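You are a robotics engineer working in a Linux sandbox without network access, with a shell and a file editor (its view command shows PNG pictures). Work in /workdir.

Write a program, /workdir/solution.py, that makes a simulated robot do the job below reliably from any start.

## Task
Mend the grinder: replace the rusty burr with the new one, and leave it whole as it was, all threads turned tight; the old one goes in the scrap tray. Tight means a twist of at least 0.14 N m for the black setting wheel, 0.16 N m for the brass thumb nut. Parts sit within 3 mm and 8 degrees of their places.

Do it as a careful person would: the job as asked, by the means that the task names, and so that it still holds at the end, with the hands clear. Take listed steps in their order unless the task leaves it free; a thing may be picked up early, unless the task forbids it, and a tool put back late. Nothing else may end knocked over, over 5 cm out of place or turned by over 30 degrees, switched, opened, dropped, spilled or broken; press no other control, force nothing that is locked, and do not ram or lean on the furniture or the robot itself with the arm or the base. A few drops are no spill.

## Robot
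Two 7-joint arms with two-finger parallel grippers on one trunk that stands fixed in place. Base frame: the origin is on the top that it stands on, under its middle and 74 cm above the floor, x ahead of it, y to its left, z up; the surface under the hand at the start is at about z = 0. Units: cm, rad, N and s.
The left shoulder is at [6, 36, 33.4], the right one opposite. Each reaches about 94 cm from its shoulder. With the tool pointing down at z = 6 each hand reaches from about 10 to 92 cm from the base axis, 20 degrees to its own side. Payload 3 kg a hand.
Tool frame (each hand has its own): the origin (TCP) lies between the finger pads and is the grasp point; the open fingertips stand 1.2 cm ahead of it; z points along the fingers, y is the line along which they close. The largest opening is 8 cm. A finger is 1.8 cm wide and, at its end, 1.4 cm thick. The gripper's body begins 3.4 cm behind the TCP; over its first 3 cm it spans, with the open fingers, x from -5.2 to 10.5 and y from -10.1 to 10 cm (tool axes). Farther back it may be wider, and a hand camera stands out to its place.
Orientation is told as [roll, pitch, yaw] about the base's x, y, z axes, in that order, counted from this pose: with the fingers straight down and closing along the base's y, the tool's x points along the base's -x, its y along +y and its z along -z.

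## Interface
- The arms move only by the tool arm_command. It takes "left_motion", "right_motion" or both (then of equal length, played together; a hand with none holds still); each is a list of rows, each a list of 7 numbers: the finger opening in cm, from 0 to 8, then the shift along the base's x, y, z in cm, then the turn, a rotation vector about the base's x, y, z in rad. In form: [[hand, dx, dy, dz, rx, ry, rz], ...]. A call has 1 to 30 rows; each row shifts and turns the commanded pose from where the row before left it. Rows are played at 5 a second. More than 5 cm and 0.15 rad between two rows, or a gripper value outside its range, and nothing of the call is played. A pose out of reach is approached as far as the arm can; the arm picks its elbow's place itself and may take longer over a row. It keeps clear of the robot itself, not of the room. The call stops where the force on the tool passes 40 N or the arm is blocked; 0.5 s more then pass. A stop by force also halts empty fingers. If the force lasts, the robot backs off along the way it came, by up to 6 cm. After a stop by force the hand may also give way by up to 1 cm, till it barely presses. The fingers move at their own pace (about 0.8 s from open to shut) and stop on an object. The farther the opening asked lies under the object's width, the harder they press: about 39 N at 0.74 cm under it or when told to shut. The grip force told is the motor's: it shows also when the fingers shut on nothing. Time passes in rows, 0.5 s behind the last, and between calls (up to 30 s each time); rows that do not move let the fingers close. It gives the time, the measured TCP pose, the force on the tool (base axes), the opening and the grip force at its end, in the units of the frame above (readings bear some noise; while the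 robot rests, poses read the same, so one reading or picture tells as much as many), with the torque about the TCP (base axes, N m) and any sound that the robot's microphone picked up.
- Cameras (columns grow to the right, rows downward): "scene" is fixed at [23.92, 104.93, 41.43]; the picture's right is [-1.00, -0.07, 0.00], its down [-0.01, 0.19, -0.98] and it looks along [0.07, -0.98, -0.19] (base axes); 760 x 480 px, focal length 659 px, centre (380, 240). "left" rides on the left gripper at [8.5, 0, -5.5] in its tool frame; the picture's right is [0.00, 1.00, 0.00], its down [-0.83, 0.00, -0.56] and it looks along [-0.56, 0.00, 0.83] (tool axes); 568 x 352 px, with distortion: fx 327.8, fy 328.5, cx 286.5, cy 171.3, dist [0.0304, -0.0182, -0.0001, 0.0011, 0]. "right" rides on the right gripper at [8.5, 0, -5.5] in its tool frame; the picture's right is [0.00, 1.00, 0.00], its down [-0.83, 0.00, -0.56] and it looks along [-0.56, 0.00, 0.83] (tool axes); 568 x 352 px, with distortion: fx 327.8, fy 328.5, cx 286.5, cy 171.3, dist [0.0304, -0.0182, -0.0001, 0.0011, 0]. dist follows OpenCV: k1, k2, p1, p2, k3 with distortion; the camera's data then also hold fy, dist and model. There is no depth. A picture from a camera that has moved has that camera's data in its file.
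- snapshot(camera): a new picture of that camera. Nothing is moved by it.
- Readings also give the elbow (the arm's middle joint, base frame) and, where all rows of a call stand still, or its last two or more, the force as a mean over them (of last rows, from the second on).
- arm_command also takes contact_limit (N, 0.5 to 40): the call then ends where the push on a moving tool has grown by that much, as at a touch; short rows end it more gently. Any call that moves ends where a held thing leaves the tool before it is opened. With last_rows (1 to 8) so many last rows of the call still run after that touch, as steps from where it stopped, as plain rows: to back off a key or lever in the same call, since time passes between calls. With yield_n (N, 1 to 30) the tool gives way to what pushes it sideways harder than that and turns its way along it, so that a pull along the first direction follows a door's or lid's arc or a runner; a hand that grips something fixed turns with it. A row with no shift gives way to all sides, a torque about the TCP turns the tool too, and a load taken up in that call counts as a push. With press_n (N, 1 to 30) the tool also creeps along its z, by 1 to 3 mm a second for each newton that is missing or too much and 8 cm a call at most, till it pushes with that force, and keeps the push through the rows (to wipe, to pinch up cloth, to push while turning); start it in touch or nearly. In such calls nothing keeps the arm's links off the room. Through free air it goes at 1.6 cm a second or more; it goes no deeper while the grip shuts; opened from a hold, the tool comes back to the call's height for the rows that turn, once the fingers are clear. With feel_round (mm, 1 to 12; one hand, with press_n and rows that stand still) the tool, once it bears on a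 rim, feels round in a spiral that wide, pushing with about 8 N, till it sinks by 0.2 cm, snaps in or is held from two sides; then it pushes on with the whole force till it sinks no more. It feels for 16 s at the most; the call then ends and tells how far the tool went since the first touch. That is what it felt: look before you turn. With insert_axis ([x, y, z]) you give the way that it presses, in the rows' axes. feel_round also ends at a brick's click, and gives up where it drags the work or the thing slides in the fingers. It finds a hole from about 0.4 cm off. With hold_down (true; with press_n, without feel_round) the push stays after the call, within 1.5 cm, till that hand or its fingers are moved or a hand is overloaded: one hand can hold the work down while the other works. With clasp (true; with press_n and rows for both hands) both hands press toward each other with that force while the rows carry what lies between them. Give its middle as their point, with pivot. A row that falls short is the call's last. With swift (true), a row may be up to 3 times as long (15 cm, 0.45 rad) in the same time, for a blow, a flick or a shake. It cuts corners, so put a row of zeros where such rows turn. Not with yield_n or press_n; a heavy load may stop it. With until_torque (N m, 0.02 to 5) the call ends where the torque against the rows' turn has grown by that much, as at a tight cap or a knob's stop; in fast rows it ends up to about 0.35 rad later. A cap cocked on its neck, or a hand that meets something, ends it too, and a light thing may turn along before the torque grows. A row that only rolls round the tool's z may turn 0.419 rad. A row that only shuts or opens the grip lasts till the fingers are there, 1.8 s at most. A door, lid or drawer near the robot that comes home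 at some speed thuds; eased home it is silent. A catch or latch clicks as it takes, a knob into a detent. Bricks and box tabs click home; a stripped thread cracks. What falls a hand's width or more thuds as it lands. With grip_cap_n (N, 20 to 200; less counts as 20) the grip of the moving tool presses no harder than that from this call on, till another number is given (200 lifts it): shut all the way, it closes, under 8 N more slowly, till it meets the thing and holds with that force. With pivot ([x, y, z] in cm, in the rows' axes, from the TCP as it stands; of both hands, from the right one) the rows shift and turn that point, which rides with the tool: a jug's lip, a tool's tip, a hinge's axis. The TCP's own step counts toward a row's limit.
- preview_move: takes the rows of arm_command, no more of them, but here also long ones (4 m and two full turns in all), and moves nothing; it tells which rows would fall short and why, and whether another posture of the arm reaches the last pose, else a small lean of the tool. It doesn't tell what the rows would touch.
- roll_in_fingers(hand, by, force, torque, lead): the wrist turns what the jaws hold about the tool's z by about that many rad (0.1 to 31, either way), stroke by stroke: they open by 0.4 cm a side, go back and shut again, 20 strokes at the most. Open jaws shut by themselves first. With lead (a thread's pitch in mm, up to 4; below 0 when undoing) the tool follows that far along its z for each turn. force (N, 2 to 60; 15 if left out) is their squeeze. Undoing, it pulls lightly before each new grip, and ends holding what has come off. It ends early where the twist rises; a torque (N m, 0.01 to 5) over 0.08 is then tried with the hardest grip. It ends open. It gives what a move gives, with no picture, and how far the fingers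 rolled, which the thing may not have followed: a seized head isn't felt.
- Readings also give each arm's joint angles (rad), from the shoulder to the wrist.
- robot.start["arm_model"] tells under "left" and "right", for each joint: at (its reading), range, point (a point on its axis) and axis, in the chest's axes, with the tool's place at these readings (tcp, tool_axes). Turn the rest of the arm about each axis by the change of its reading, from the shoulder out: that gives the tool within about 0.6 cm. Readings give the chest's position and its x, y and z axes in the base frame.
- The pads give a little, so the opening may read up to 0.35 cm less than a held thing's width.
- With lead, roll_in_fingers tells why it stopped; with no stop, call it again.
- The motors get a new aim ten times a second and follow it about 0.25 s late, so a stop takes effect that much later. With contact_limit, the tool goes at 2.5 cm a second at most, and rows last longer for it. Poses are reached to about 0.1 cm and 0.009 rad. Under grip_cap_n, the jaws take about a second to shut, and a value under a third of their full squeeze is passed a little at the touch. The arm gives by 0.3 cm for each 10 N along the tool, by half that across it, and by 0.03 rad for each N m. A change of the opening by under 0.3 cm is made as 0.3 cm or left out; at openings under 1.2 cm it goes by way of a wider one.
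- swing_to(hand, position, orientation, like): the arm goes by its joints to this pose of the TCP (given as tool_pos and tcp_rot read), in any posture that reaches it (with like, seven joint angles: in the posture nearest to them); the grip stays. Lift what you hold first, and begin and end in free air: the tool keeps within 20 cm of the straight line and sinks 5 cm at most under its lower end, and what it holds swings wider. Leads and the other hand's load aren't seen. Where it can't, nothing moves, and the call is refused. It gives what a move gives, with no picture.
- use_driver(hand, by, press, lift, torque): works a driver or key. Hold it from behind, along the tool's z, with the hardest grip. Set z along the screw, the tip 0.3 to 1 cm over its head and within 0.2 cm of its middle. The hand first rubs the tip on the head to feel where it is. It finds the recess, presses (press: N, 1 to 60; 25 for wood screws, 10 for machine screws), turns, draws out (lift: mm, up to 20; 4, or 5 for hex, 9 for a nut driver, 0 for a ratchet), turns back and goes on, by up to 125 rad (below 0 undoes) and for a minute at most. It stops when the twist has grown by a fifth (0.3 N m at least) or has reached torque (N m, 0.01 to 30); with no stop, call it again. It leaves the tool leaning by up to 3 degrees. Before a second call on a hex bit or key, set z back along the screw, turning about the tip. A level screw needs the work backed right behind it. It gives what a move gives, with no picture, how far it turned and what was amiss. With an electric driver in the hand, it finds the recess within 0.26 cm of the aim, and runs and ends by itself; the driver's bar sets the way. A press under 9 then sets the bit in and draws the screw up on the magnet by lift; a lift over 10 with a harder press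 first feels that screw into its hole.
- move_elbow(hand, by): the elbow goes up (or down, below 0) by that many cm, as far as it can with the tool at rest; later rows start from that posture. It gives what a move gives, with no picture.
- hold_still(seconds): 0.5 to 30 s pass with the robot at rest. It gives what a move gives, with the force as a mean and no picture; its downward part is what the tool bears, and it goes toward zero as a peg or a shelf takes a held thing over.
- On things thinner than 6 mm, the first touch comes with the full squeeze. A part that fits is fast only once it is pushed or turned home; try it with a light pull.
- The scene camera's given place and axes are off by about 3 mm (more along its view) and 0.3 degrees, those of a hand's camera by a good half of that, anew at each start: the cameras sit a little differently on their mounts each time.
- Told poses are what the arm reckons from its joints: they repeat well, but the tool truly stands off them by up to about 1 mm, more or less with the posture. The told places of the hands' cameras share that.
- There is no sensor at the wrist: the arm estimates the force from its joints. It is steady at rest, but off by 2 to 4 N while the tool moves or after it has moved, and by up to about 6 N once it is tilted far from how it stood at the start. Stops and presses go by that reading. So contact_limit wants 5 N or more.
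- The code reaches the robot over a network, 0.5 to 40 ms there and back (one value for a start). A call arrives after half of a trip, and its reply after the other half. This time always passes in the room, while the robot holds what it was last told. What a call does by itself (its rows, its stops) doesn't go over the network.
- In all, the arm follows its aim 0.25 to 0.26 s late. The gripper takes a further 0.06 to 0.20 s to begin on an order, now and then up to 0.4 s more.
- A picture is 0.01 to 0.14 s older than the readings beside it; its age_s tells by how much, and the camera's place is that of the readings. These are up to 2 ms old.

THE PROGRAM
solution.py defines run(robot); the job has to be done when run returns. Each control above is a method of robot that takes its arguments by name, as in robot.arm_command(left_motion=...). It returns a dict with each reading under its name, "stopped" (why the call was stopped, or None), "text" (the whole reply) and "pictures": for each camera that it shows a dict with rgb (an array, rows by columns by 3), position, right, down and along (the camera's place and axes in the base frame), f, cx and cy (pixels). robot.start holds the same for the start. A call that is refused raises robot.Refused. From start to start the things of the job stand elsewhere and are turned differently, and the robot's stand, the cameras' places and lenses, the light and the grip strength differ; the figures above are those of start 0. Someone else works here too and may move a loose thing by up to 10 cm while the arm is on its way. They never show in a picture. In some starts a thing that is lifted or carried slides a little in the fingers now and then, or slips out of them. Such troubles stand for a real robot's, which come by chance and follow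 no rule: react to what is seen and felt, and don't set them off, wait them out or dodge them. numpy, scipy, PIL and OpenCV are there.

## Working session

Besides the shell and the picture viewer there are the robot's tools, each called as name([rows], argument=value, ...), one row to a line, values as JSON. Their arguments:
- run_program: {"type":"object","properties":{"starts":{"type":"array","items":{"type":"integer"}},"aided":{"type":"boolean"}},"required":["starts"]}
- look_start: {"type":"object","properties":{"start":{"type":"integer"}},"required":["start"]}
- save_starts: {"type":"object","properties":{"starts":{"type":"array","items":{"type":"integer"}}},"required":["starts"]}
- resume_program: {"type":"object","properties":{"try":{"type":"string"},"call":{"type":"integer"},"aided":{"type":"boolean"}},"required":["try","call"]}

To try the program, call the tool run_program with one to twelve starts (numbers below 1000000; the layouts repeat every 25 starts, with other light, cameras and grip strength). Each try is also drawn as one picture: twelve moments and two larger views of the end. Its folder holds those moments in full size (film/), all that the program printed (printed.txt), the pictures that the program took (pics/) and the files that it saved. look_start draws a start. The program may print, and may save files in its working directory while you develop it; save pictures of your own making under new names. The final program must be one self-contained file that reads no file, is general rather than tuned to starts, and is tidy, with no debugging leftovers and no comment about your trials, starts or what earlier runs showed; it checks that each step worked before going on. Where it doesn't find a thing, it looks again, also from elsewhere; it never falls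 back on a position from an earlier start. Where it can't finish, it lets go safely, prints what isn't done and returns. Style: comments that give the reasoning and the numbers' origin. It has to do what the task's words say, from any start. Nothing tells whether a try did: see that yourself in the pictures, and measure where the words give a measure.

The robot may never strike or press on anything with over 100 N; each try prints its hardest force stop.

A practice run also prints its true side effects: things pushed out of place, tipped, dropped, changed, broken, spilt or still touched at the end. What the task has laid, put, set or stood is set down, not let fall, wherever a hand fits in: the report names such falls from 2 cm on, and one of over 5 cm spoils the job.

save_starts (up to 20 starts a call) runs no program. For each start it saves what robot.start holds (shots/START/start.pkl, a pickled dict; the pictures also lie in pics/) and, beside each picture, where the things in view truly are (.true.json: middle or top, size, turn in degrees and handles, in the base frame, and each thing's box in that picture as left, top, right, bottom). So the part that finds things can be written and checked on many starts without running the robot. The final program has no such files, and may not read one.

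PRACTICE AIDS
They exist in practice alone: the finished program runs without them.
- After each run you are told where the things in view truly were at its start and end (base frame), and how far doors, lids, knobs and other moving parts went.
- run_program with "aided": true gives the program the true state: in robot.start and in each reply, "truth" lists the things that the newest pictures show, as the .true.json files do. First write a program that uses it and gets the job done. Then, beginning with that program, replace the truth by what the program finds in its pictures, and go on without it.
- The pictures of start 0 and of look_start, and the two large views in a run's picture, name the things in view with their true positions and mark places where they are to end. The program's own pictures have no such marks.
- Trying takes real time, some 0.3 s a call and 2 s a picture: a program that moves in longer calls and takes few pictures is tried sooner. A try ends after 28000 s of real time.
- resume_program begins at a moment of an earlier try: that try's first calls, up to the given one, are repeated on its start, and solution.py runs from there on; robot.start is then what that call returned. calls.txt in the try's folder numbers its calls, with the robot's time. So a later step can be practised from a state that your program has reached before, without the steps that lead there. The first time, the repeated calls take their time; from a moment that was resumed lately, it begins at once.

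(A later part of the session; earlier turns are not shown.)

```bash
cd /workdir; cat dev/src/cz_table.py dev/src/d_arm.py
```

```text
class Table:
    """Where the table top is free, on a grid of 1 cm.  All else counts as a wall."""

    CORNER = np.array([-14.0, -70.0])
    SIZE = (98, 141)
    WALL = 42.0  # as high as the tallest thing on the counter behind

    def __init__(self, views):
        self.cells = np.dstack([*(np.indices(self.SIZE) + self.CORNER[:, None, None]), np.zeros(self.SIZE)])
        self.views = views
        bare = np.any([sample(self.bare(view), view.project(self.cells)) > 0.5 for view in views], axis=0)
        # The counter is of wood too, but its side parts it from the top on which the robot stands.
        patches, _ = ndimage.label(ndimage.binary_opening(bare, np.ones((3, 3))))
        near = patches[(patches > 0) & (np.linalg.norm(self.cells, axis=2) < 45)]
        self.top = patches == np.argmax(np.bincount(near, minlength=2))
        self.wall_in([], [])

    @staticmethod
    def bare(view):
        """The wood in a picture, with the lamps' glare on it."""
        wood = view.colours['wood'] > 0
        holes, count = ndimage.label(ndimage.binary_fill_holes(wood) & ~wood)
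        shade = ndimage.mean(view.colours['dark'] + view.colours['blue'], holes, np.arange(count + 1))
        return (wood | ((holes > 0) & (shade[holes] < 0.1))).astype(np.float32)

    def wall_in(self, things, posts):
        """Leave as wall only what neither the things, which may move, nor the robot's posts account for."""
        strange, covered = np.zeros((2, *self.SIZE), bool)
        for view in self.views:
            pixels = view.project(self.cells)
            shown, behind = sample(view.clear, pixels) > 0.5, sample(view.cover(things, 6), pixels) > 0
            strange |= shown & ~behind
            covered |= shown & behind
        free = self.top | (covered & ~strange)
        for post in posts:
            free |= np.linalg.norm(self.cells[..., :2] - post[:2], axis=2) < 17
        free |= ~ndimage.binary_opening(~free, np.ones((3, 3)))
        self.gaps = ndimage.distance_transform_edt(free)
        face = self.cells[~free & ndimage.binary_dilation(free)][::2]
        roof = self.cells[::4, ::4][~free[::4, ::4]]
        self.walls = np.vstack([face + z * UP for z in np.arange(2, self.WALL + 1, 4)] + [roof + self.WALL * UP])

    def places(self, step=1):
        """The places on the top, and those that things on it may hide."""
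        return self.cells[::step, ::step][ndimage.distance_transform_edt(~self.top)[::step, ::step] < 9]

    def gap(self, points):
        return ndimage.map_coordinates(self.gaps, (points[:, :2] - self.CORNER).T, order=1)


# ------------------------------------------------------------------------------------------------
# Arms
# ------------------------------------------------------------------------------------------------

TOOL_DOWN = np.diag([-1.0, 1.0, -1.0])  # the tool's axes at roll = pitch = yaw = 0
ROW_TURN = 0.14  # a row may turn 0.15 rad ...
ROW_ROLL = 0.418  # ... or 0.419 rad if it only rolls about the tool's z
CALL_ROWS = 30


@dataclass
class Pose:
    """A pose of the tool.  Its fingers always close along a level line.

    yaw is the heading of the side that faces away from the camera; it counts on past a half
    turn, as the wrist does.  lean tips the gripper's body toward that side and so lifts the camera.
    """
    tcp: np.ndarray
    yaw: float
    lean: float = 0.0

    @property
    def turn(self):
        return turn_about(UP, self.yaw) @ turn_about([0, 1, 0], self.lean) @ TOOL_DOWN

    def near(self, other):
        return np.linalg.norm(self.tcp - other.tcp) + abs(self.yaw - other.yaw) + abs(self.lean - other.lean) < 0.01

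    def shifted(self, shift):
        return Pose(self.tcp + shift, self.yaw, self.lean)

    def at_height(self, z):
        return self.shifted((z - self.tcp[2]) * UP)


class Arm:
    """One arm: its readings, what it can reach, and its moves."""

    def __init__(self, robot, side):
        self.robot, self.side = robot, side
        self.outward = 1.0 if side == 'left' else -1.0
        self.reply = robot.start
        self.load = None  # the part in the fingers
        self.mount = np.zeros(6)  # shift and turn by which the camera sits off its told place
        self.cast = None  # the camera's colour cast
        self.opening = min(self.reading('width'), 8.0)
        model = robot.start['arm_model'][side]
        shoulder, elbow, wrist = np.array(model['point'])[[0, 3, 4]]
        tool_z = self.turn[:, 2]
        self.shoulder = shoulder + robot.start['chest position']
        self.upper_arm = np.linalg.norm(elbow - shoulder)
        self.forearm = np.linalg.norm(wrist - elbow)
        self.hand_length = (model['tcp'] - wrist) @ tool_z
        self.wrist_offset = np.linalg.norm(np.cross(model['tcp'] - wrist, tool_z))
        self.roll_middle = np.mean(model['range'][6])
        self.roll_span = np.ptp(model['range'][6]) / 2
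        self.resume()

    def reading(self, name):
        return self.reply[f'{self.side}_{name}']

    @property
    def tcp(self):
        return np.array(self.reading('tool_pos'))

    @property
    def turn(self):
        return Rotation.from_euler('xyz', self.reading('tcp_rot')).as_matrix() @ TOOL_DOWN

    def resume(self):
        """Count on from the measured pose, as the robot does after a stop."""
        self.aim = self.tcp, self.turn
        x, y, z = self.turn.T
        yaw = np.arctan2(-y[0], y[1])
        self.pose = self.make_pose(self.tcp, yaw, np.arctan2(x[2], -z[2]))

    def bearing(self, point):
        return np.arctan2(point[1] - self.shoulder[1], point[0] - self.shoulder[0])

    def middle_yaw(self, point):
        """The yaw that has joint 7 in the middle of its range."""
        return self.bearing(point) + self.outward * self.roll_middle

    def make_pose(self, tcp, yaw, lean=0.0):
        """The pose with its yaw counted the way round that the wrist can get there."""
        middle = self.middle_yaw(tcp)
        return Pose(np.array(tcp, float), middle + wrap(yaw - middle), lean)

    def posture(self, pose):
        """Roughly: elbow, wrist and flange with the elbow up, and the least slack of the joints (rad).

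        The wrist's centre lies beside the tool's axis, toward the forearm, and the forearm's
        slope follows from the wrist's centre; a few rounds settle both.  Joint 6 bends 0.58 rad
        past straight, so the wrist keeps its side till the forearm is about that much steeper.
        """
        x, _, z = pose.turn.T
        flange = pose.tcp - self.hand_length * z
        along = heading(self.bearing(flange))
        for _ in range(4):
            beside = unit(along - (along @ z) * z)
            wrist = flange - self.wrist_offset * beside
            span = np.linalg.norm(wrist - self.shoulder)
            corner = (span ** 2 + self.forearm ** 2 - self.upper_arm ** 2) / (2 * span * self.forearm)
            slope = np.arcsin((wrist[2] - self.shoulder[2]) / span) - np.arccos(np.clip(corner, -1, 1))
            out = heading(self.bearing(wrist))
            along = np.cos(slope + 0.3) * out + np.sin(slope + 0.3) * UP
        elbow = wrist - self.forearm * (np.cos(slope) * out + np.sin(slope) * UP)
        roll = -self.outward * np.arctan2(np.cross(beside, -x) @ z, -beside @ x)
        slack = min(self.roll_span - abs(wrap(roll - self.roll_middle)),
                    np.arccos(np.clip(along @ z, -1, 1)) - 0.1,  # joint 6's stop
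                    (span - 21) / 10,  # the elbow's stop, at about 20 cm from the shoulder
                    (self.upper_arm + self.forearm - 0.7 - span) / 6)  # stretched out
        return np.array([elbow, wrist, flange]), slack

    def line(self, goal, step):
        """Poses on the straight way from the last asked pose to the goal."""
        start = self.pose
        swing = np.hypot(goal.yaw - start.yaw, goal.lean - start.lean)
        count = int(max(np.linalg.norm(goal.tcp - start.tcp) / step, swing / ROW_TURN)) + 1
        return [Pose(start.tcp + k * (goal.tcp - start.tcp), start.yaw + k * (goal.yaw - start.yaw),
                     start.lean + k * (goal.lean - start.lean))
                for k in np.arange(1, count + 1) / count]

    def arc(self, start, goal, step=4.0):
        """Poses on a curve round the shoulder; unlike a line it never cuts in toward the arm."""
        a, b = (np.array([apart(p.tcp, self.shoulder), self.bearing(p.tcp), p.tcp[2], p.yaw, p.lean])
                for p in (start, goal))
        length = np.linalg.norm((b - a)[:3] * [1, max(a[0], b[0]), 1])
        count = int(max(length / step, np.linalg.norm((b - a)[3:]) / ROW_TURN)) + 1
        foot = self.shoulder * [1, 1, 0]
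        return [Pose(foot + reach * heading(bearing) + z * UP, yaw, lean)
                for reach, bearing, z, yaw, lean in np.linspace(a, b, count + 1)[1:]]

    def rows(self, poses):
        """Rows through the poses, rounded as the robot rounds them, and the aim they end at."""
        (tcp, turn), rows = self.aim, []
        for pose in poses:
            shift = np.round(pose.tcp - tcp, 2)
            swing = np.round(Rotation.from_matrix(pose.turn @ turn.T).as_rotvec(), 3)
            tcp, turn = tcp + shift, turn_about(swing, 1) @ turn
            rows.append([self.opening, *shift, *swing])
        return rows, (tcp, turn)

    def can_play(self, poses):
        """Ask the robot whether it could follow the poses; it knows its own body best."""
        poses = poses[::-(len(poses) // CALL_ROWS + 1)][::-1]
        reply = self.robot.preview_move(**{f'{self.side}_motion': np.array(self.rows(poses)[0]).tolist()})
        return f'{self.side} hand would fall short' not in reply

    def command(self, rows, **options):
        """Play rows; True if they ran to their end.  Raises Lost if the load has gone."""
        self.reply = self.robot.arm_command(**{f'{self.side}_motion': np.array(rows, float).tolist()}, **options)
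        stopped = self.reply['stopped']
        if stopped or 'press_n' in options:
            self.resume()
        if self.load and self.reading('width') < self.load.width / 2:
            lost, self.load = self.load, None
            raise Lost(f'the {lost.name} slipped out of the fingers')
        return not stopped

    def play(self, poses, **options):
        for first in range(0, len(poses), CALL_ROWS):
            batch = poses[first:first + CALL_ROWS]
            rows, self.aim = self.rows(batch)
            self.pose = batch[-1]
            if not self.command(rows, **options):
                return False
        return True

    def move(self, goal, step=3.0, **options):
        return self.play(self.line(goal, step), **options)

    def shift(self, by, step=3.0, **options):
        return self.move(self.pose.shifted(by), step, **options)

    def settle(self, goal):
        """Go to a pose close by, and trim off the millimetre by which the arm may miss it."""
        self.move(goal, 1.0)
        for _ in range(2):
            miss = goal.tcp - self.tcp
            if np.linalg.norm(miss[:2]) < 0.025 and abs(miss[2]) < 0.06:
                break
            self.shift(miss)

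    def stretch_out(self, bearing, z):
        """Reach out level, with the shoulder facing the hand and the upper arm leaning toward it."""
        tcp = self.shoulder * [1, 1, 0] + 60 * heading(bearing) + z * UP
        self.reply = self.robot.swing_to(hand=self.side, position=tcp.tolist(), orientation=[0, 0, float(bearing)],
                                         like=[float(-self.outward * bearing), 0.1, 0, 1.6, 0, 1.3, 0])
        self.resume()

    def raise_elbow(self):
        """The arm lets its elbow drift outward, or swings it there at a tight spot; posture() has it up."""
        if np.linalg.norm(self.posture(self.pose)[0][0] - self.reading('elbow')) > 9:
            self.reply = self.robot.move_elbow(hand=self.side, by=30)

    def look(self):
        return View(self.robot.snapshot(camera=self.side)['pictures'][self.side], self)

    def open(self, opening):
        self.load, self.opening = None, opening
        self.command([[opening] + [0] * 6])

    def shut(self, squeeze):
        """Shut the fingers with at most that force; gives the width of what they hold."""
        self.opening = 0.0
        self.command([[0] * 7], grip_cap_n=squeeze)
        return self.reading('width')

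    def roll(self, yaw, rise=0.0):
        """Roll the upright tool about its own axis to a yaw, in the longest rows allowed."""
        count = int(abs(yaw - self.pose.yaw) / ROW_ROLL) + 1
        turns = np.diff(np.round(np.linspace(0, yaw - self.pose.yaw, count + 1), 3))
        rises = np.diff(np.round(np.linspace(0, rise, count + 1), 2))
        self.aim = self.aim[0] + rises.sum() * UP, turn_about(UP, turns.sum()) @ self.aim[1]
        self.pose = Pose(self.pose.tcp + rises.sum() * UP, self.pose.yaw + turns.sum())
        return self.command([[self.opening, 0, 0, dz, 0, 0, a] for dz, a in zip(rises, turns)])

    def feel_down(self, reach, force):
        """Press the load down and feel round in a spiral (reach in mm) till it finds its hole."""
        self.command([[0] * 7] * 2, press_n=force, feel_round=reach, insert_axis=[0, 0, -1])


def hand_boxes(opening):
    """The gripper as boxes in the tool's axes: rows of (lower corner, upper corner)."""
    gap = opening / 2
    boxes = [[(-2.1, -10.2, -5.0), (2.1, 10.2, -3.4)],  # the palm's narrow front
             [(-3.2, -10.4, -10.5), (3.2, 10.4, -4.8)],  # its body
             [(-5.2, -3.0, -10.0), (-3.0, 3.0, -4.3)],  # the box on its back
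             [(7.0, -2.5, -9.0), (10.6, 2.5, -3.6)],  # the camera
             [(3.0, -2.5, -11.5), (9.5, 2.5, -6.5)]]  # the camera's bracket
    for side in (-1, 1):
        for thick, z0, z1 in ((1.4, -1.0, 1.2), (2.7, -3.4, -1.0)):  # a finger's end and its root
            y0, y1 = sorted([side * gap, side * (gap + thick)])
            boxes.append([(-0.95, y0, z0), (0.95, y1, z1)])
    return np.array(boxes)


def trunk_balls(working, idle):
    """The robot's post, the arms' bases and the idle upper arm as balls: rows of (x, y, z, radius)."""
    balls = [(0, 0, 3, 5.2), (1.5, 0, 9, 5), (-6, 0, 10, 5)]
    balls += [(-0.23 * (z - 10), 0, z, 3.2) for z in range(14, 80, 4)]
    for arm, height in ((working, 30), (idle, 70)):
        x, y, _ = arm.shoulder
        balls += [(x, y, z, 6) for z in range(15, height, 5)] + [(x - 9, y, 2, 9)]
        # The foot, with the margin that the robot keeps from it: 11 cm round up to 15 cm high.
        balls += [(*point, 3.5) for z in (2, 7, 11.5) for point in circle(7.5, z, count=14) + [x, y, 0]]
        side = heading(arm.bearing(arm.tcp) + np.pi / 2)
        balls += [(*(arm.shoulder + k * side), 6.2) for k in (-7.5, -4, 0, 4, 7.5)]
    return np.array(balls, float)


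class Room:
    """How much room one arm has at a pose, among balls that stand for all else."""

    CORNERS = np.array([(i, j, k) for i in (-1, 1) for j in (-1, 1) for k in (-1, 1)])
    PLENTY = 4.0
    THICKNESS = np.array([[5.5], [6.0], [6.0], [5.0], [4.5], [4.0]])  # the radii of the links

    def __init__(self, arm, balls, opening, load=None):
        boxes = hand_boxes(opening)
        self.corners = (boxes.mean(1)[:, None] + self.CORNERS * np.ptp(boxes, axis=1)[:, None] / 2).reshape(-1, 3)
        self.bodies = [(np.zeros(3), np.eye(3), boxes)]  # place and axes on the tool, and boxes in those axes
        if load:
            self.bodies.append((*load.in_hand, np.array([[corners.min(0), corners.max(0)] for corners in load.shape.corners])))
        self.arm, self.balls = arm, balls

    def clearance(self, pose):
        """The least gap to anything, in cm; below zero if the pose is out of reach."""
        (elbow, wrist, flange), slack = self.arm.posture(pose)
        turn = pose.turn
        if slack < 0.1 or pose.tcp[2] + (self.corners @ turn[2]).min() < -0.05:
            return -1.0
        centres, radii = self.balls[:, :3], self.balls[:, 3]
        gaps = [self.PLENTY]
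        near = np.linalg.norm(centres - pose.tcp, axis=1) - radii < 21
        for place, axes, boxes in self.bodies if near.any() else ():
            local = (((centres[near] - pose.tcp) @ turn - place) @ axes)[:, None]
            outside = np.maximum(np.maximum(boxes[:, 0] - local, local - boxes[:, 1]), 0)
            gaps.append((np.sqrt((outside ** 2).sum(2).min(1)) - radii[near]).min())
        # The forearm reaches round the wrist on the trunk's side, 13 cm out; when the elbow drifts,
        # that bulge swings back by up to 0.4 rad.
        z = turn[:, 2]
        bulge = wrist + 8.5 * self.arm.outward * unit(np.cross(z, flange - wrist))
        swung = flange + turn_about(z, -0.4 * self.arm.outward) @ (bulge - flange)
        ends = np.array([(pose.tcp - 15 * z, flange - 4 * z), (flange, wrist), (wrist, elbow),
                         (wrist, bulge), (bulge, swung), (bulge, (wrist + elbow) / 2)])
        runs, offsets = ends[:, 1] - ends[:, 0], centres - ends[:, :1]
        along = (offsets @ runs[..., None])[..., 0]
        shares = np.clip(along / (runs ** 2).sum(1)[:, None], 0, 1)
        squares = (offsets ** 2).sum(2) - 2 * shares * along + shares ** 2 * (runs ** 2).sum(1)[:, None]
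        return min(*gaps, (np.sqrt(np.abs(squares)) - radii - self.THICKNESS).min())

    def merit(self, pose):
        """Rates a pose to work at, coming from above: room counts first, then slack in the joints."""
        gap = self.clearance(pose)
        for rise in (4, 8):
            if gap > 0.2:
                gap = min(gap, self.clearance(pose.shifted(rise * UP)))
        if gap <= 0.2:
            return -np.inf
        return 2 * np.sqrt(gap) + 3 * min(self.arm.posture(pose)[1], 0.6)
```

```bash
cd /workdir; head -300 dev/src/e_job.py
```

```text
# ------------------------------------------------------------------------------------------------
# The job
# ------------------------------------------------------------------------------------------------

HIGH = 46.0  # the hands start at up to this height, so the room is free there
YAWS = np.arange(24) * TURN / 24
STRAIGHT_DOWN = np.radians(34)  # the lean at which a hand's camera looks straight down
TABLE_LEANS = np.radians([-20, 46])  # beyond these the camera, or the box opposite, meets the table
TRIES = 8  # for bringing one part to one place


class Job:
    def __init__(self, robot):
        self.robot = robot
        self.arms = [Arm(robot, 'left'), Arm(robot, 'right')]
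        self.grinder, self.tray, self.board = Thing('grinder', BODY), Thing('scrap tray', TRAY), Thing('board', BOARD)
        self.parts = make_parts()
        self.nut, self.crank, self.wheel, self.hopper, self.rusty, self.new = self.parts
        self.table = None
        self.working = None  # the arm that is out over the table
        self.mechanic = None  # the arm that works on the stack from above

    def steps(self):
        stack = [self.nut, self.crank, self.wheel, self.hopper]
        yield 'find the things', self.survey
        for part in stack:
            yield f'take off the {part.name}', lambda part=part: self.bring(part, self.table_poses)
        yield 'put the rusty burr in the tray', lambda: self.bring(self.rusty, self.tray_poses)
        for part in [self.new] + stack[::-1]:
            yield f'put on the {part.name}', lambda part=part: self.bring(part, self.shaft_poses)
            if part.pitch:
                yield f'tighten the {part.name}', lambda part=part: self.screw_down(part)
        yield 'check the work', self.check

    def other(self, arm):
        return self.arms[arm is self.arms[0]]

    # -- where things are

    def restack(self):
        """Make the grinder's shape carry the parts that are on it, and give those their places."""
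        self.grinder.shape = BODY
        for part in self.parts:
            if part.mounted:
                self.grinder.shape = self.grinder.shape.carrying(part.shape, part.seat, 0.0)
                if self.grinder.place is not None:
                    part.stand(self.grinder.place + part.seat * UP, self.grinder.yaw)

    def things(self, *but):
        """What is known to stand about."""
        loose = [part for part in self.parts if not part.mounted and all(part is not arm.load for arm in self.arms)]
        return [thing for thing in (self.grinder, self.tray, self.board, *loose)
                if thing.place is not None and thing not in but]

    def room(self, arm, opening, *but, load=None):
        points = np.vstack([thing.world(thing.shape.cloud) for thing in self.things(*but, load)] + [self.table.walls])
        balls = np.vstack([np.pad(points, ((0, 0), (0, 1))), trunk_balls(arm, self.other(arm))])
        return Room(arm, balls, opening, load)

    # -- moving about

    @staticmethod
    def ways(arm, goal):
        """The corners of ways up, across and down to the goal, short ways first.

        Across is either straight round the shoulder, with the hand turning early, evenly or late,
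        or by a detour that swings nearer to the shoulder or farther from it.
        """
        start, ways = arm.pose, []
        low, high = sorted([start.tcp[2], goal.tcp[2]])
        bearing, sweep = arm.bearing(start.tcp), arm.bearing(goal.tcp) - arm.bearing(start.tcp)
        rolls = start.yaw, (start.yaw + goal.yaw - sweep) / 2, goal.yaw - sweep
        detours = [[], [Pose(goal.tcp, start.yaw + sweep, start.lean)], [Pose(start.tcp, goal.yaw - sweep, goal.lean)]]
        for reach in (32, 40, 48):
            for roll in rolls:
                detours.append([Pose(arm.shoulder + reach * heading(bearing + k * sweep), roll + k * sweep) for k in (0.2, 0.8)])
                detours.append([Pose(arm.shoulder + reach * heading((bearing + sweep / 2) / 2), roll + sweep / 2)])
        for z in (*np.arange(high, max(high, HIGH) + 0.1, 3.0), *np.arange(high - 6, max(low, 20), -6.0)):
            for detour in detours:
                corners = [pose.at_height(z) for pose in (start, *detour, goal)]
                length = sum(apart(a.tcp, b.tcp) for a, b in zip(corners, corners[1:]))
                ways.append((length + 2 * abs(z - high) + 5 * len(detour), corners))
        return [corners for _, corners in sorted(ways, key=lambda way: way[0])]

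    def travel(self, arm, goal):
        """Take the hand to a pose by the shortest way that is clear; False if there is none."""
        room = self.room(arm, arm.load.width if arm.load else arm.opening, load=arm.load)
        arm.raise_elbow()
        start, refusals = arm.pose, 0
        for corners in self.ways(arm, goal):
            hops = list(zip(corners, corners[1:]))
            if any(room.clearance(pose) < 0.9 for a, b in hops[::-1] for pose in arm.arc(a, b, 2.0)[::-1]):
                continue
            legs = [arm.arc(start, corners[0])] + [arm.arc(a, b) for a, b in hops] + [arm.arc(corners[-1], goal)]
            if any(room.clearance(pose) < 0.2 for pose in legs[0][1:] + legs[-1]):
                continue
            if not arm.can_play(sum(legs, [])):
                refusals += 1
                if refusals == 8:
                    break
                continue
            for leg in legs:
                if not leg[-1].near(arm.pose) and not arm.play(leg):
                    raise Lost(f'the {arm.side} arm met something on its way')
                arm.raise_elbow()
            return True
        return False

    def travel_to_best(self, arm, poses, rise):
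        """Go to above the first of the poses that can be reached, and give that pose."""
        for pose in poses[:12]:
            above = pose.at_height(rise(pose.tcp[2]))
            if self.travel(arm, above) and arm.can_play(arm.line(pose, 3.0)):
                return pose
        raise NoWay(f'the {arm.side} arm finds no way there')

    def swing(self, arm, stations):
        """Take an empty hand, high up, through stations given as bearing and reach from its shoulder."""
        for bearing, reach in stations:
            tcp = arm.shoulder * [1, 1, 0] + reach * heading(bearing) + (HIGH + 2) * UP
            if not self.travel(arm, Pose(tcp, bearing)):
                raise Stuck(f'the {arm.side} arm cannot swing round')

    def rest(self, arm):
        """Swing an arm round, folded, and unfold it with its back to the grinder.

        The shoulder is much broader than deep, so that leaves the other hand the most room.
        """
        away = arm.outward * np.clip(np.pi + arm.outward * arm.bearing(self.grinder.place), 1.6, 2.4)
        self.swing(arm, [(-0.25 * arm.outward, 30), (away, 30)])
        arm.stretch_out(away, HIGH + 2)

    def use(self, arm):
        if arm is not self.working:
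            self.rest(self.working)
            self.swing(arm, [(arm.bearing(arm.tcp), 30), (-0.25 * arm.outward, 30)])
            self.working = arm

    # -- choosing how to hold and where to put

    @staticmethod
    def ranked(arm, rated):
        """The usable ones of (merit, pose) pairs, best first; less turning of the wrist breaks ties."""
        rated = [(merit - 0.15 * abs(pose.yaw - arm.pose.yaw), pose) for merit, pose in rated if merit > -np.inf]
        return [pose for _, pose in sorted(rated, key=lambda pair: -pair[0])]

    def stroke(self, arm, part):
        """The longest range of yaws through which the hand can turn a threaded part."""
        room = self.room(arm, part.opening, self.grinder)
        tcp = self.grinder.place + (part.seat + part.grip) * UP
        yaws = arm.middle_yaw(tcp) + np.linspace(-2.5, 2.5, 51)
        runs, count = ndimage.label([room.clearance(Pose(tcp, yaw)) > 1.0 for yaw in yaws])
        if not count:
            raise NoWay(f'there is no room to turn the {part.name}')
        return yaws[runs == np.argmax(np.bincount(runs)[1:]) + 1][[0, -1]]

    def grasps(self, arm, part, for_shaft):
        """Poses at which to grip a part, best first; for_shaft, only those with which it can go on there."""
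        tcp = part.place + part.grip * UP
        if part.mounted and part.pitch:
            return [Pose(tcp, yaw) for yaw in np.linspace(*self.stroke(arm, part), 5)]
        under = self.grinder if part.mounted else self.board if 0.3 < part.place[2] < 1 else None
        room = self.room(arm, part.opening, part, under)
        # The palm would meet the shaft's top, so a burr goes on and off it in a leaning hand.
        # Otherwise the hand leans only to keep away from something close by.
        leans = [part.lean] if part.mounted or for_shaft else [0.0, -0.3, 0.5]
        rated, at_shaft = [], None
        for lean in leans:
            tips = 1.3 * np.cos(lean) + 0.95 * abs(np.sin(lean))  # how far the fingers reach under the TCP
            for hold in part.holds or YAWS:
                pose = arm.make_pose(part.place + max(part.grip, tips) * UP, part.yaw - hold, lean)
                merit = room.merit(pose) - 4 * (lean != leans[0])
                if for_shaft and merit > -np.inf:
                    if part.holds or at_shaft is None:
                        part.hold(pose)
                        at_shaft = max(merit for merit, _ in self.rate_shaft(arm, part))
                    merit = min(merit, at_shaft) + 0.2 * merit
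                if part is self.crank:  # best squarely across the bar, with the knob away from the camera
                    merit -= 4 * abs(wrap(hold, np.pi)) + 3 * (np.cos(hold) < 0)
                rated.append((merit, pose))
        return self.ranked(arm, rated)

    def seated(self, arm, part, yaw, height):
        """The pose in which the hand holds a part upright on the shaft's line, at that height."""
        lean = part.upright_lean()
        if part.holds:  # the part's own yaw counts, so the hand's follows from it
            ahead = Pose(UP, 0.0, lean).turn @ part.in_hand[1][:, 0]
            yaw = self.grinder.yaw - np.arctan2(ahead[1], ahead[0])
        return arm.make_pose(self.grinder.place + height * UP - Pose(UP, yaw, lean).turn @ part.in_hand[0], yaw, lean)

    def rate_shaft(self, arm, part):
        room = self.room(arm, part.width + 1, self.grinder, load=part)
        poses = [self.seated(arm, part, yaw, part.seat + part.entry) for yaw in ([0.0] if part.holds else YAWS)]
        return [(min(room.merit(pose), room.merit(pose.shifted((SHAFT_TOP - part.seat - 6) * UP)) if part.lean else np.inf), pose)
                for pose in poses]

    def shaft_poses(self, arm, part):
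        return self.ranked(arm, self.rate_shaft(arm, part))

    @staticmethod
    def landing(arm, part, spot, yaw, lean):
        """The pose in which the held part just touches down on a spot."""
        turn = Pose(UP, yaw, lean).turn
        offset = np.append(turn[:2] @ part.in_hand[0], (part.held_cloud() @ turn[2]).min())
        return arm.make_pose(spot - offset, yaw, lean)

    def tray_poses(self, arm, part):
        """A leaning hand is low at its back; so near the rim it leans less, and the burr rocks upright."""
        room = self.room(arm, part.width + 1, load=part)
        rated = []
        for lean in {round(np.clip(part.upright_lean(), 0, most), 2) for most in (0.0, 0.3, 0.55)}:
            for yaw in self.tray.yaw + YAWS:
                pose = self.landing(arm, part, self.tray.place + 0.4 * UP, yaw, lean)
                rated.append((room.merit(pose) + lean, pose))
        return self.ranked(arm, rated)

    def table_poses(self, arm, part, heir=None):
        """Poses that stand a part on free table near the grinder, where the heir can take it up for the shaft."""
        heir = heir or (self.mechanic if not part.lean else arm)
        spots = self.table.cells[ndimage.binary_erosion(self.table.top, iterations=4)]
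        away = lambda point: np.hypot(*(spots - point).T[:2])
        scores = 0.5 * np.minimum(self.table.gap(spots), 14) - 0.25 * np.maximum(away(self.grinder.place), 19)
        for user in {arm, heir}:
            scores -= 0.4 * np.maximum(np.abs(away(user.shoulder) - 50) - 12, 0)
        # The gripper is 21 cm long: count room up to 11 cm from all that stands about, and 14 from the robot.
        bounds = [(thing.world(thing.shape.cloud.mean(0)), np.ptp(thing.shape.cloud[:, 0]) / 2, 11) for thing in self.things(part)]
        bounds += [(np.zeros(3), 7, 14)] + [(user.shoulder, 11, 14) for user in self.arms]
        for middle, radius, plenty in bounds:
            scores += np.where(away(middle) > radius + 5, 0.4 * np.minimum(away(middle) - radius, plenty), -np.inf)
        room, heirs_room = self.room(arm, part.opening, load=part), self.room(heir, part.opening, part)
        lean = np.clip(part.upright_lean(), *TABLE_LEANS)
        rated = []
        for index in peaks(scores, spots, 40, 4.0):
            poses = [self.landing(arm, part, spots[index], yaw, lean) for yaw in YAWS]
            if part is self.crank:  # its knob needs the table under it, too
                knobs = np.array([pose.tcp + pose.turn @ part.in_hand[1] @ [9, 0, 0] for pose in poses])
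                poses = [pose for pose, gap in zip(poses, self.table.gap(knobs)) if gap > 4]
            if heir is not arm or part.lean != lean:
                merits = [heirs_room.merit(heir.make_pose(spots[index] + part.grip * UP, yaw, part.lean)) for yaw in YAWS]
                scores[index] += np.sort(merits)[-3]  # with a choice of ways, as the robot may refuse some
            best = self.ranked(arm, [(room.merit(pose) + scores[index], pose) for pose in poses])
            rated += [(room.merit(pose) + scores[index], pose) for pose in best[:4:3]]
            if len(rated) >= 12:
                break
        return self.ranked(arm, rated)

    def choose(self, part, goal, barred):
        """The arm that takes a part on, its grasps, and where it puts the part.

        If no arm reaches both the part and the goal, one stands it down for the other.
        """
        first = self.working if part.lean else self.mechanic
        arms = sorted(self.arms, key=lambda arm: arm is not first)
        for arm in arms:
            if (arm, 'take') in barred or (arm, 'put') in barred or (goal == self.shaft_poses and not part.lean and arm is not first):
                continue
            grasps = self.grasps(arm, part, goal == self.shaft_poses)
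            if grasps:
                part.hold(grasps[0])
                if goal(arm, part):
                    return arm, grasps, goal
        for arm, other in (arms, arms[::-1]):
            grasps = (arm, 'take') not in barred and self.grasps(arm, part, False)
            if grasps:
                part.hold(Pose(part.place + part.grip * UP, 0.0, part.lean))
                heirs = [heir for heir in arms[::-1] if (heir, 'put') not in barred and goal(heir, part)]
                heir = self.mechanic if self.mechanic in heirs or not heirs else heirs[0]
                return arm, grasps, lambda *how: self.table_poses(*how, heir)
        raise Stuck(f'no hand can get at the {part.name}')

    # -- taking and putting

    def bring(self, part, goal):
        """Take a part from wherever it is to the goal, starting afresh when something is amiss."""
        barred = set()  # what the robot has refused, though the rough model of the arms allows it
        for _ in range(TRIES):
            arm, grasps, target = self.choose(part, goal, barred)
            try:
                self.use(arm)
                self.take(arm, part, grasps)
                barred -= {(arm, 'take') for arm in self.arms}
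                if target == self.shaft_poses:
                    self.put_on_shaft(arm, part)
                else:
                    self.set_down(arm, part, target)
                if target == goal:
                    return
            except Lost as trouble:
                print(f'{trouble}; looking again')
                if isinstance(trouble, NoWay):
                    barred.add((arm, 'put' if arm.load else 'take'))
                self.recover(part, self.other(arm) if (arm, 'put') in barred else None)
        raise Stuck(f'the {part.name} did not get there in {TRIES} tries')

    def recover(self, part, heir):
        arm = self.working
        if arm.load:
            self.draw_off(arm)
            self.set_down(arm, part, lambda *how: self.table_poses(*how, heir))
        else:
```

```bash
cd /workdir; tail -n +301 dev/src/e_job.py
```

```text
            arm.open(max(arm.opening, part.opening))
            arm.shift(max(6.0, SHAFT_TOP + 4 - arm.tcp[2]) * UP)
        self.search(part)

    def reach_for(self, arm, part, grasps):
        """Bring the open fingers round a part.  It may be moved at any time, so look till the last."""
        arm.open(part.opening)
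        watched = self.grinder if part.mounted else part
        grasp = self.travel_to_best(arm, grasps, lambda z: max(z + 4, SHAFT_TOP + 4.2) if part.mounted else z + 6)
        place, yaw = part.place, part.yaw
        for rise in (arm.pose.tcp[2] - grasp.tcp[2], 0.0):
            if not rise and not arm.move(pose, 0.5, contact_limit=8):
                raise Lost(f'the fingers met something on their way to the {part.name}')
            self.see(arm, watched)
            swing = wrap(part.yaw - yaw) if part.holds else 0.0
            if apart(place, part.place) > 1.0 or abs(swing) > 0.2:
                raise Lost(f'the {part.name} has moved')
            pose = Pose(np.append(part.place[:2], grasp.tcp[2]), grasp.yaw + swing, grasp.lean)
            if rise:
                arm.move(pose.shifted(rise * UP))
        arm.settle(pose)

    def take(self, arm, part, grasps):
        self.reach_for(arm, part, grasps)
        if part.mounted and part.pitch:
            self.unscrew(arm, part)
        elif abs(arm.shut(40) - part.width) > 0.35:  # the pads give by that much at most
            raise Lost(f'the fingers did not shut on the {part.name}')
        arm.load = part
        part.hold(arm)
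        if part.mounted:
            part.mounted = False
            self.restack()
            self.draw_off(arm)
        else:
            arm.shift(3 * UP)
        part.follow(arm)

    def draw_off(self, arm):
        """Lift the load till it is clear of the shaft, gently, for the grinder stands loose."""
        arm.load.follow(arm)
        rise = SHAFT_TOP + 1.3 - arm.load.place[2]
        if rise <= 0 or apart(arm.load.place, self.grinder.place) > 2:
            return
        top = arm.pose.shifted(rise * UP)
        for _ in range(4):
            if arm.move(top, 0.5, contact_limit=10):
                return
            arm.shift(-0.2 * UP)
        raise Stuck(f'the {arm.load.name} sticks on the shaft')

    def set_down(self, arm, part, goal):
        pose = self.travel_to_best(arm, goal(arm, part), lambda z: z + 5)
        if goal == self.tray_poses:
            place = self.tray.place
            self.see(arm, self.tray)
            if apart(place, self.tray.place) > 1.0:
                pose = self.travel_to_best(arm, goal(arm, part), lambda z: z + 5)
        arm.move(pose.shifted(1.5 * UP))
        # Go down by feel, as the part may have slid; a stop well above the floor is tried again.
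        for _ in range(2):
            arm.move(pose.shifted(-0.5 * UP), 0.2, contact_limit=6)
            if arm.tcp[2] < pose.tcp[2] + 0.4:
                break
        if arm.tcp[2] > pose.tcp[2] + 1.3:
            arm.shift(4 * UP)
            raise Lost(f'something is in the way of the {part.name}')
        part.follow(arm)
        part.stand(np.append(part.place[:2], 0.4 * (goal == self.tray_poses)), part.yaw)
        arm.open(part.width + 1.0)
        arm.shift(6 * UP)
        self.see(arm, part)

    def put_on_shaft(self, arm, part):
        self.travel_to_best(arm, self.shaft_poses(arm, part), lambda z: z + SHAFT_TOP + 1.3 - part.seat - part.entry)
        for _ in range(3):
            self.line_up(arm, part)
            if self.push_home(arm, part):
                break
            self.draw_off(arm)
        else:
            raise Lost(f'the {part.name} does not go on the shaft')
        arm.open(part.width + 1.0)
        part.mounted = True
        self.restack()
        if not part.pitch:
            arm.move(arm.pose.at_height(SHAFT_TOP + 4.2), 1.0)

    def line_up(self, arm, part):
        """Hold the load's hole 0.5 cm over the shaft, judging both in the same picture."""
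        for gap in (0.9, 0.5):
            self.see_load(arm, part)
            goal = self.seated(arm, part, arm.pose.yaw, SHAFT_TOP + gap)
            if np.linalg.norm(goal.tcp - arm.tcp) > 2.0:
                raise Lost('the grinder has moved')
            arm.settle(Pose(goal.tcp, arm.pose.yaw + wrap(goal.yaw - arm.pose.yaw), goal.lean))

    def push_home(self, arm, part):
        """Lower the load along the shaft by feel; True once it is at its height."""
        part.follow(arm)
        home = arm.tcp[2] - (part.place[2] - self.grinder.place[2] - part.seat - part.entry)
        tip = home + SHAFT_TOP - part.seat - part.entry
        for _ in range(4):
            # Short rows where it may touch, at the tip and at its seat: a stop comes 0.25 s late.
            heights = [arm.pose.tcp[2]]
            while heights[-1] > home - 0.35:
                heights.append(heights[-1] - (0.4 if home + 0.9 < heights[-1] < tip - 0.5 else 0.15))
            arm.play([arm.pose.at_height(z) for z in heights], contact_limit=6)
            if arm.tcp[2] < home + 0.3:
                return True
            arm.feel_down(3 if part.lean else 2, 6)
            if arm.tcp[2] < home + 0.15:
                return True
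        return False

    # -- threads

    def turning_range(self, arm, part):
        """The yaws between which the open hand, now round the part, can really roll."""
        ends = []
        for end in self.stroke(arm, part):
            while abs(end - arm.pose.yaw) > 0.2 and not arm.can_play(arm.line(Pose(arm.pose.tcp, end), 3.0)):
                end -= 0.2 * np.sign(end - arm.pose.yaw)
            ends.append(end)
        if ends[1] - ends[0] < 0.8:
            raise NoWay(f'there is no room to turn the {part.name}')
        return ends

    def unscrew(self, arm, part):
        """Turn a part off its thread, stroke by stroke, and end holding it."""
        first, last = self.turning_range(arm, part)
        thread = part.entry / part.pitch * TURN
        base, turned = arm.pose.tcp[2], 0.0
        height = lambda angle: base + part.entry * min(angle / thread, 1.0)
        while turned < 2 * thread:
            arm.open(part.width + 1.0)
            arm.roll(first)
            if abs(arm.shut(40) - part.width) > 0.35:
                raise Lost(f'the fingers did not shut on the {part.name}')
            turned += last - first
            arm.roll(last, height(turned) - arm.pose.tcp[2])
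            if turned > thread:
                # A 0.3 cm pull meets 7 N or more while the thread holds (the arm's give), else none.
                pull, z = arm.reading('ft_force')[2], arm.tcp[2]
                arm.shift(0.3 * UP)
                if pull - arm.reading('ft_force')[2] < 4.5 and arm.tcp[2] > z + 0.15:
                    part.place = np.append(part.place[:2], arm.tcp[2] - part.grip)
                    return
                arm.shift(-0.3 * UP)
        raise Stuck(f'the {part.name} does not come off its thread')

    def twist(self, arm, part, angle, squeeze, drop=0.0):
        """Turn a part on by an angle and give the twist at the end.

        The arm's estimate of the twist is off by up to 0.2 N m, but by the same amount as long as
        it rests; so the reading after the fingers have let go is taken from the one before.
        """
        if abs(arm.shut(squeeze) - part.width) > 0.35:
            raise Lost(f'the fingers did not shut on the {part.name}')
        arm.roll(arm.pose.yaw - angle, -drop)
        loaded = arm.reading('moment')[2]
        arm.open(part.width + 1.0)
        return loaded - arm.reading('moment')[2]

    def screw_down(self, part):
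        arm = self.mechanic
        self.see(arm, self.grinder)
        top = self.grinder.place + (part.seat + part.entry + part.grip) * UP
        arm.settle(Pose(top, arm.pose.yaw))
        last, first = self.turning_range(arm, part)
        thread = part.entry / part.pitch * TURN
        turned, squeeze, twists = 0.0, part.squeeze, []
        while True:
            # Long strokes till a turn and a half before the seat, then short ones to feel it.
            seated = len(twists) > 0
            angle = 0.25 if seated else max(min(thread - 1.5 * TURN - turned, first - last), min(1.2, first - last))
            if arm.pose.yaw - angle < last - 0.01:
                arm.roll(first)
            turned += angle
            drop = arm.pose.tcp[2] - (top[2] - part.entry * min(turned / thread + 0.1, 1.0))
            twist = self.twist(arm, part, angle, squeeze, drop)
            if seated or twist > 0.11:
                twists.append(twist)
            if len(twists) == 4 and max(twists[1:]) < 0.1:
                twists = []  # a false alarm: it runs freely again
            if sum(value > 1.5 * part.tight for value in twists) >= 2 or len(twists) > 14:
                break
            if len(twists) > 6:
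                squeeze = 60.0
            if turned > 2 * thread and not twists:
                raise Stuck(f'the {part.name} does not take its thread')
        arm.move(arm.pose.at_height(SHAFT_TOP + 4.2), 1.0)
        print(f'{part.name}: {turned / TURN:.1f} turns, twists', np.round(twists, 2))
        if max(twists) < 1.2 * part.tight:
            raise Stuck(f'the fingers slip on the {part.name} before it is tight')

    # -- looking

    def spread_out(self):
        """Raise both hands and bring each to its own side, the one with the freer way first."""
        for arm in self.arms:
            arm.opening = 8.0
            arm.move(arm.pose.at_height(HIGH))
        for arm in sorted(self.arms, key=lambda arm: -arm.outward * arm.tcp[1]):
            arm.play(arm.arc(arm.pose, Pose(np.array([30, arm.outward * 24, HIGH]), arm.outward * 0.15, 0.17)))

    def survey(self):
        self.spread_out()
        views = []
        for arm in self.arms:
            views.append(arm.look())
            arm.move(Pose(np.array([26, arm.outward * 15, 40.0]), 0.0, STRAIGHT_DOWN), 4.0)
            views.append(arm.look())
        self.read_survey(views)
        # Turning the hand needs the arm half stretched, so the one farther from the grinder works on it.
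        self.mechanic = min(self.arms, key=lambda arm: abs(apart(arm.shoulder, self.grinder.place) - 56))
        for arm in self.arms:
            if arm is not self.mechanic:
                self.rest(arm)
        self.working = self.mechanic
        self.calibrate(self.mechanic)

    def read_survey(self, views):
        self.table = Table(views)
        self.restack()
        self.grinder.shape = BODY.carrying(HOPPER, self.hopper.seat, 0.0).carrying(NUT, self.nut.seat, 0.0)
        for thing in (self.grinder, self.tray, self.board):
            find(thing, views, self.table.places(2), level_turns(TURN / 4), self.things(thing))
        self.restack()
        self.find_crank_side(views)
        find(self.new, views, grid(self.board.place, 4.5, 1.0, 0.6), [np.eye(3)], [self.grinder], 25)
        self.table.wall_in(self.things(), [(0, 0)] + [arm.shoulder for arm in self.arms])

    def find_crank_side(self, views):
        """The body looks alike from four sides; its yaw is to be that of the side with the crank."""
        place, yaws, qualities = self.grinder.place, self.grinder.yaw + np.arange(4) * TURN / 4, []
        for yaw in yaws:
            self.grinder.stand(place, yaw)
            qualities.append(fit(self.grinder, views, on_level(0.2, 0.03)))
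        self.grinder.stand(place, yaws[np.argmax(qualities)])
        self.restack()

    def calibrate(self, arm):
        """Look at the grinder from all round: the views agree only with the camera's true mount."""
        first, last = self.stroke(arm, self.nut)
        views = []
        for z, share in ((27, 0.75), (27, 0.25), (21, 1.0), (21, 0.5), (21, 0.0)):
            if self.travel(arm, Pose(self.grinder.place + z * UP, first + share * (last - first))):
                views.append(arm.look())
        self.read_calibration(arm, views)

    def check(self):
        arm = self.mechanic
        self.use(arm)
        arm.open(8.0)
        arm.shift(5 * UP)
        self.see(arm, self.grinder)

    def let_go(self):
        """Leave things safe: stand down whatever is held, and lift the hands clear."""
        for arm in self.arms:
            try:
                if arm.load:
                    self.draw_off(arm)
                    self.set_down(arm, arm.load, self.table_poses)
            except (Lost, Stuck):
                pass
            arm.open(max(arm.opening, arm.reading('width') + 1.0) if arm.reading('width') < 7 else 8.0)
            if arm.tcp[2] < 25:
                arm.move(arm.pose.at_height(25.0))


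def run(robot):
    job = Job(robot)
    steps = list(job.steps())
    for done, (_, step) in enumerate(steps):
        try:
            step()
        except (Lost, Stuck, robot.Refused) as trouble:
            job.let_go()
            print(f'Stopped: {trouble}.  Not done: ' + '; '.join(name for name, _ in steps[done:]) + '.')
            return
    print('The grinder is mended.')
```

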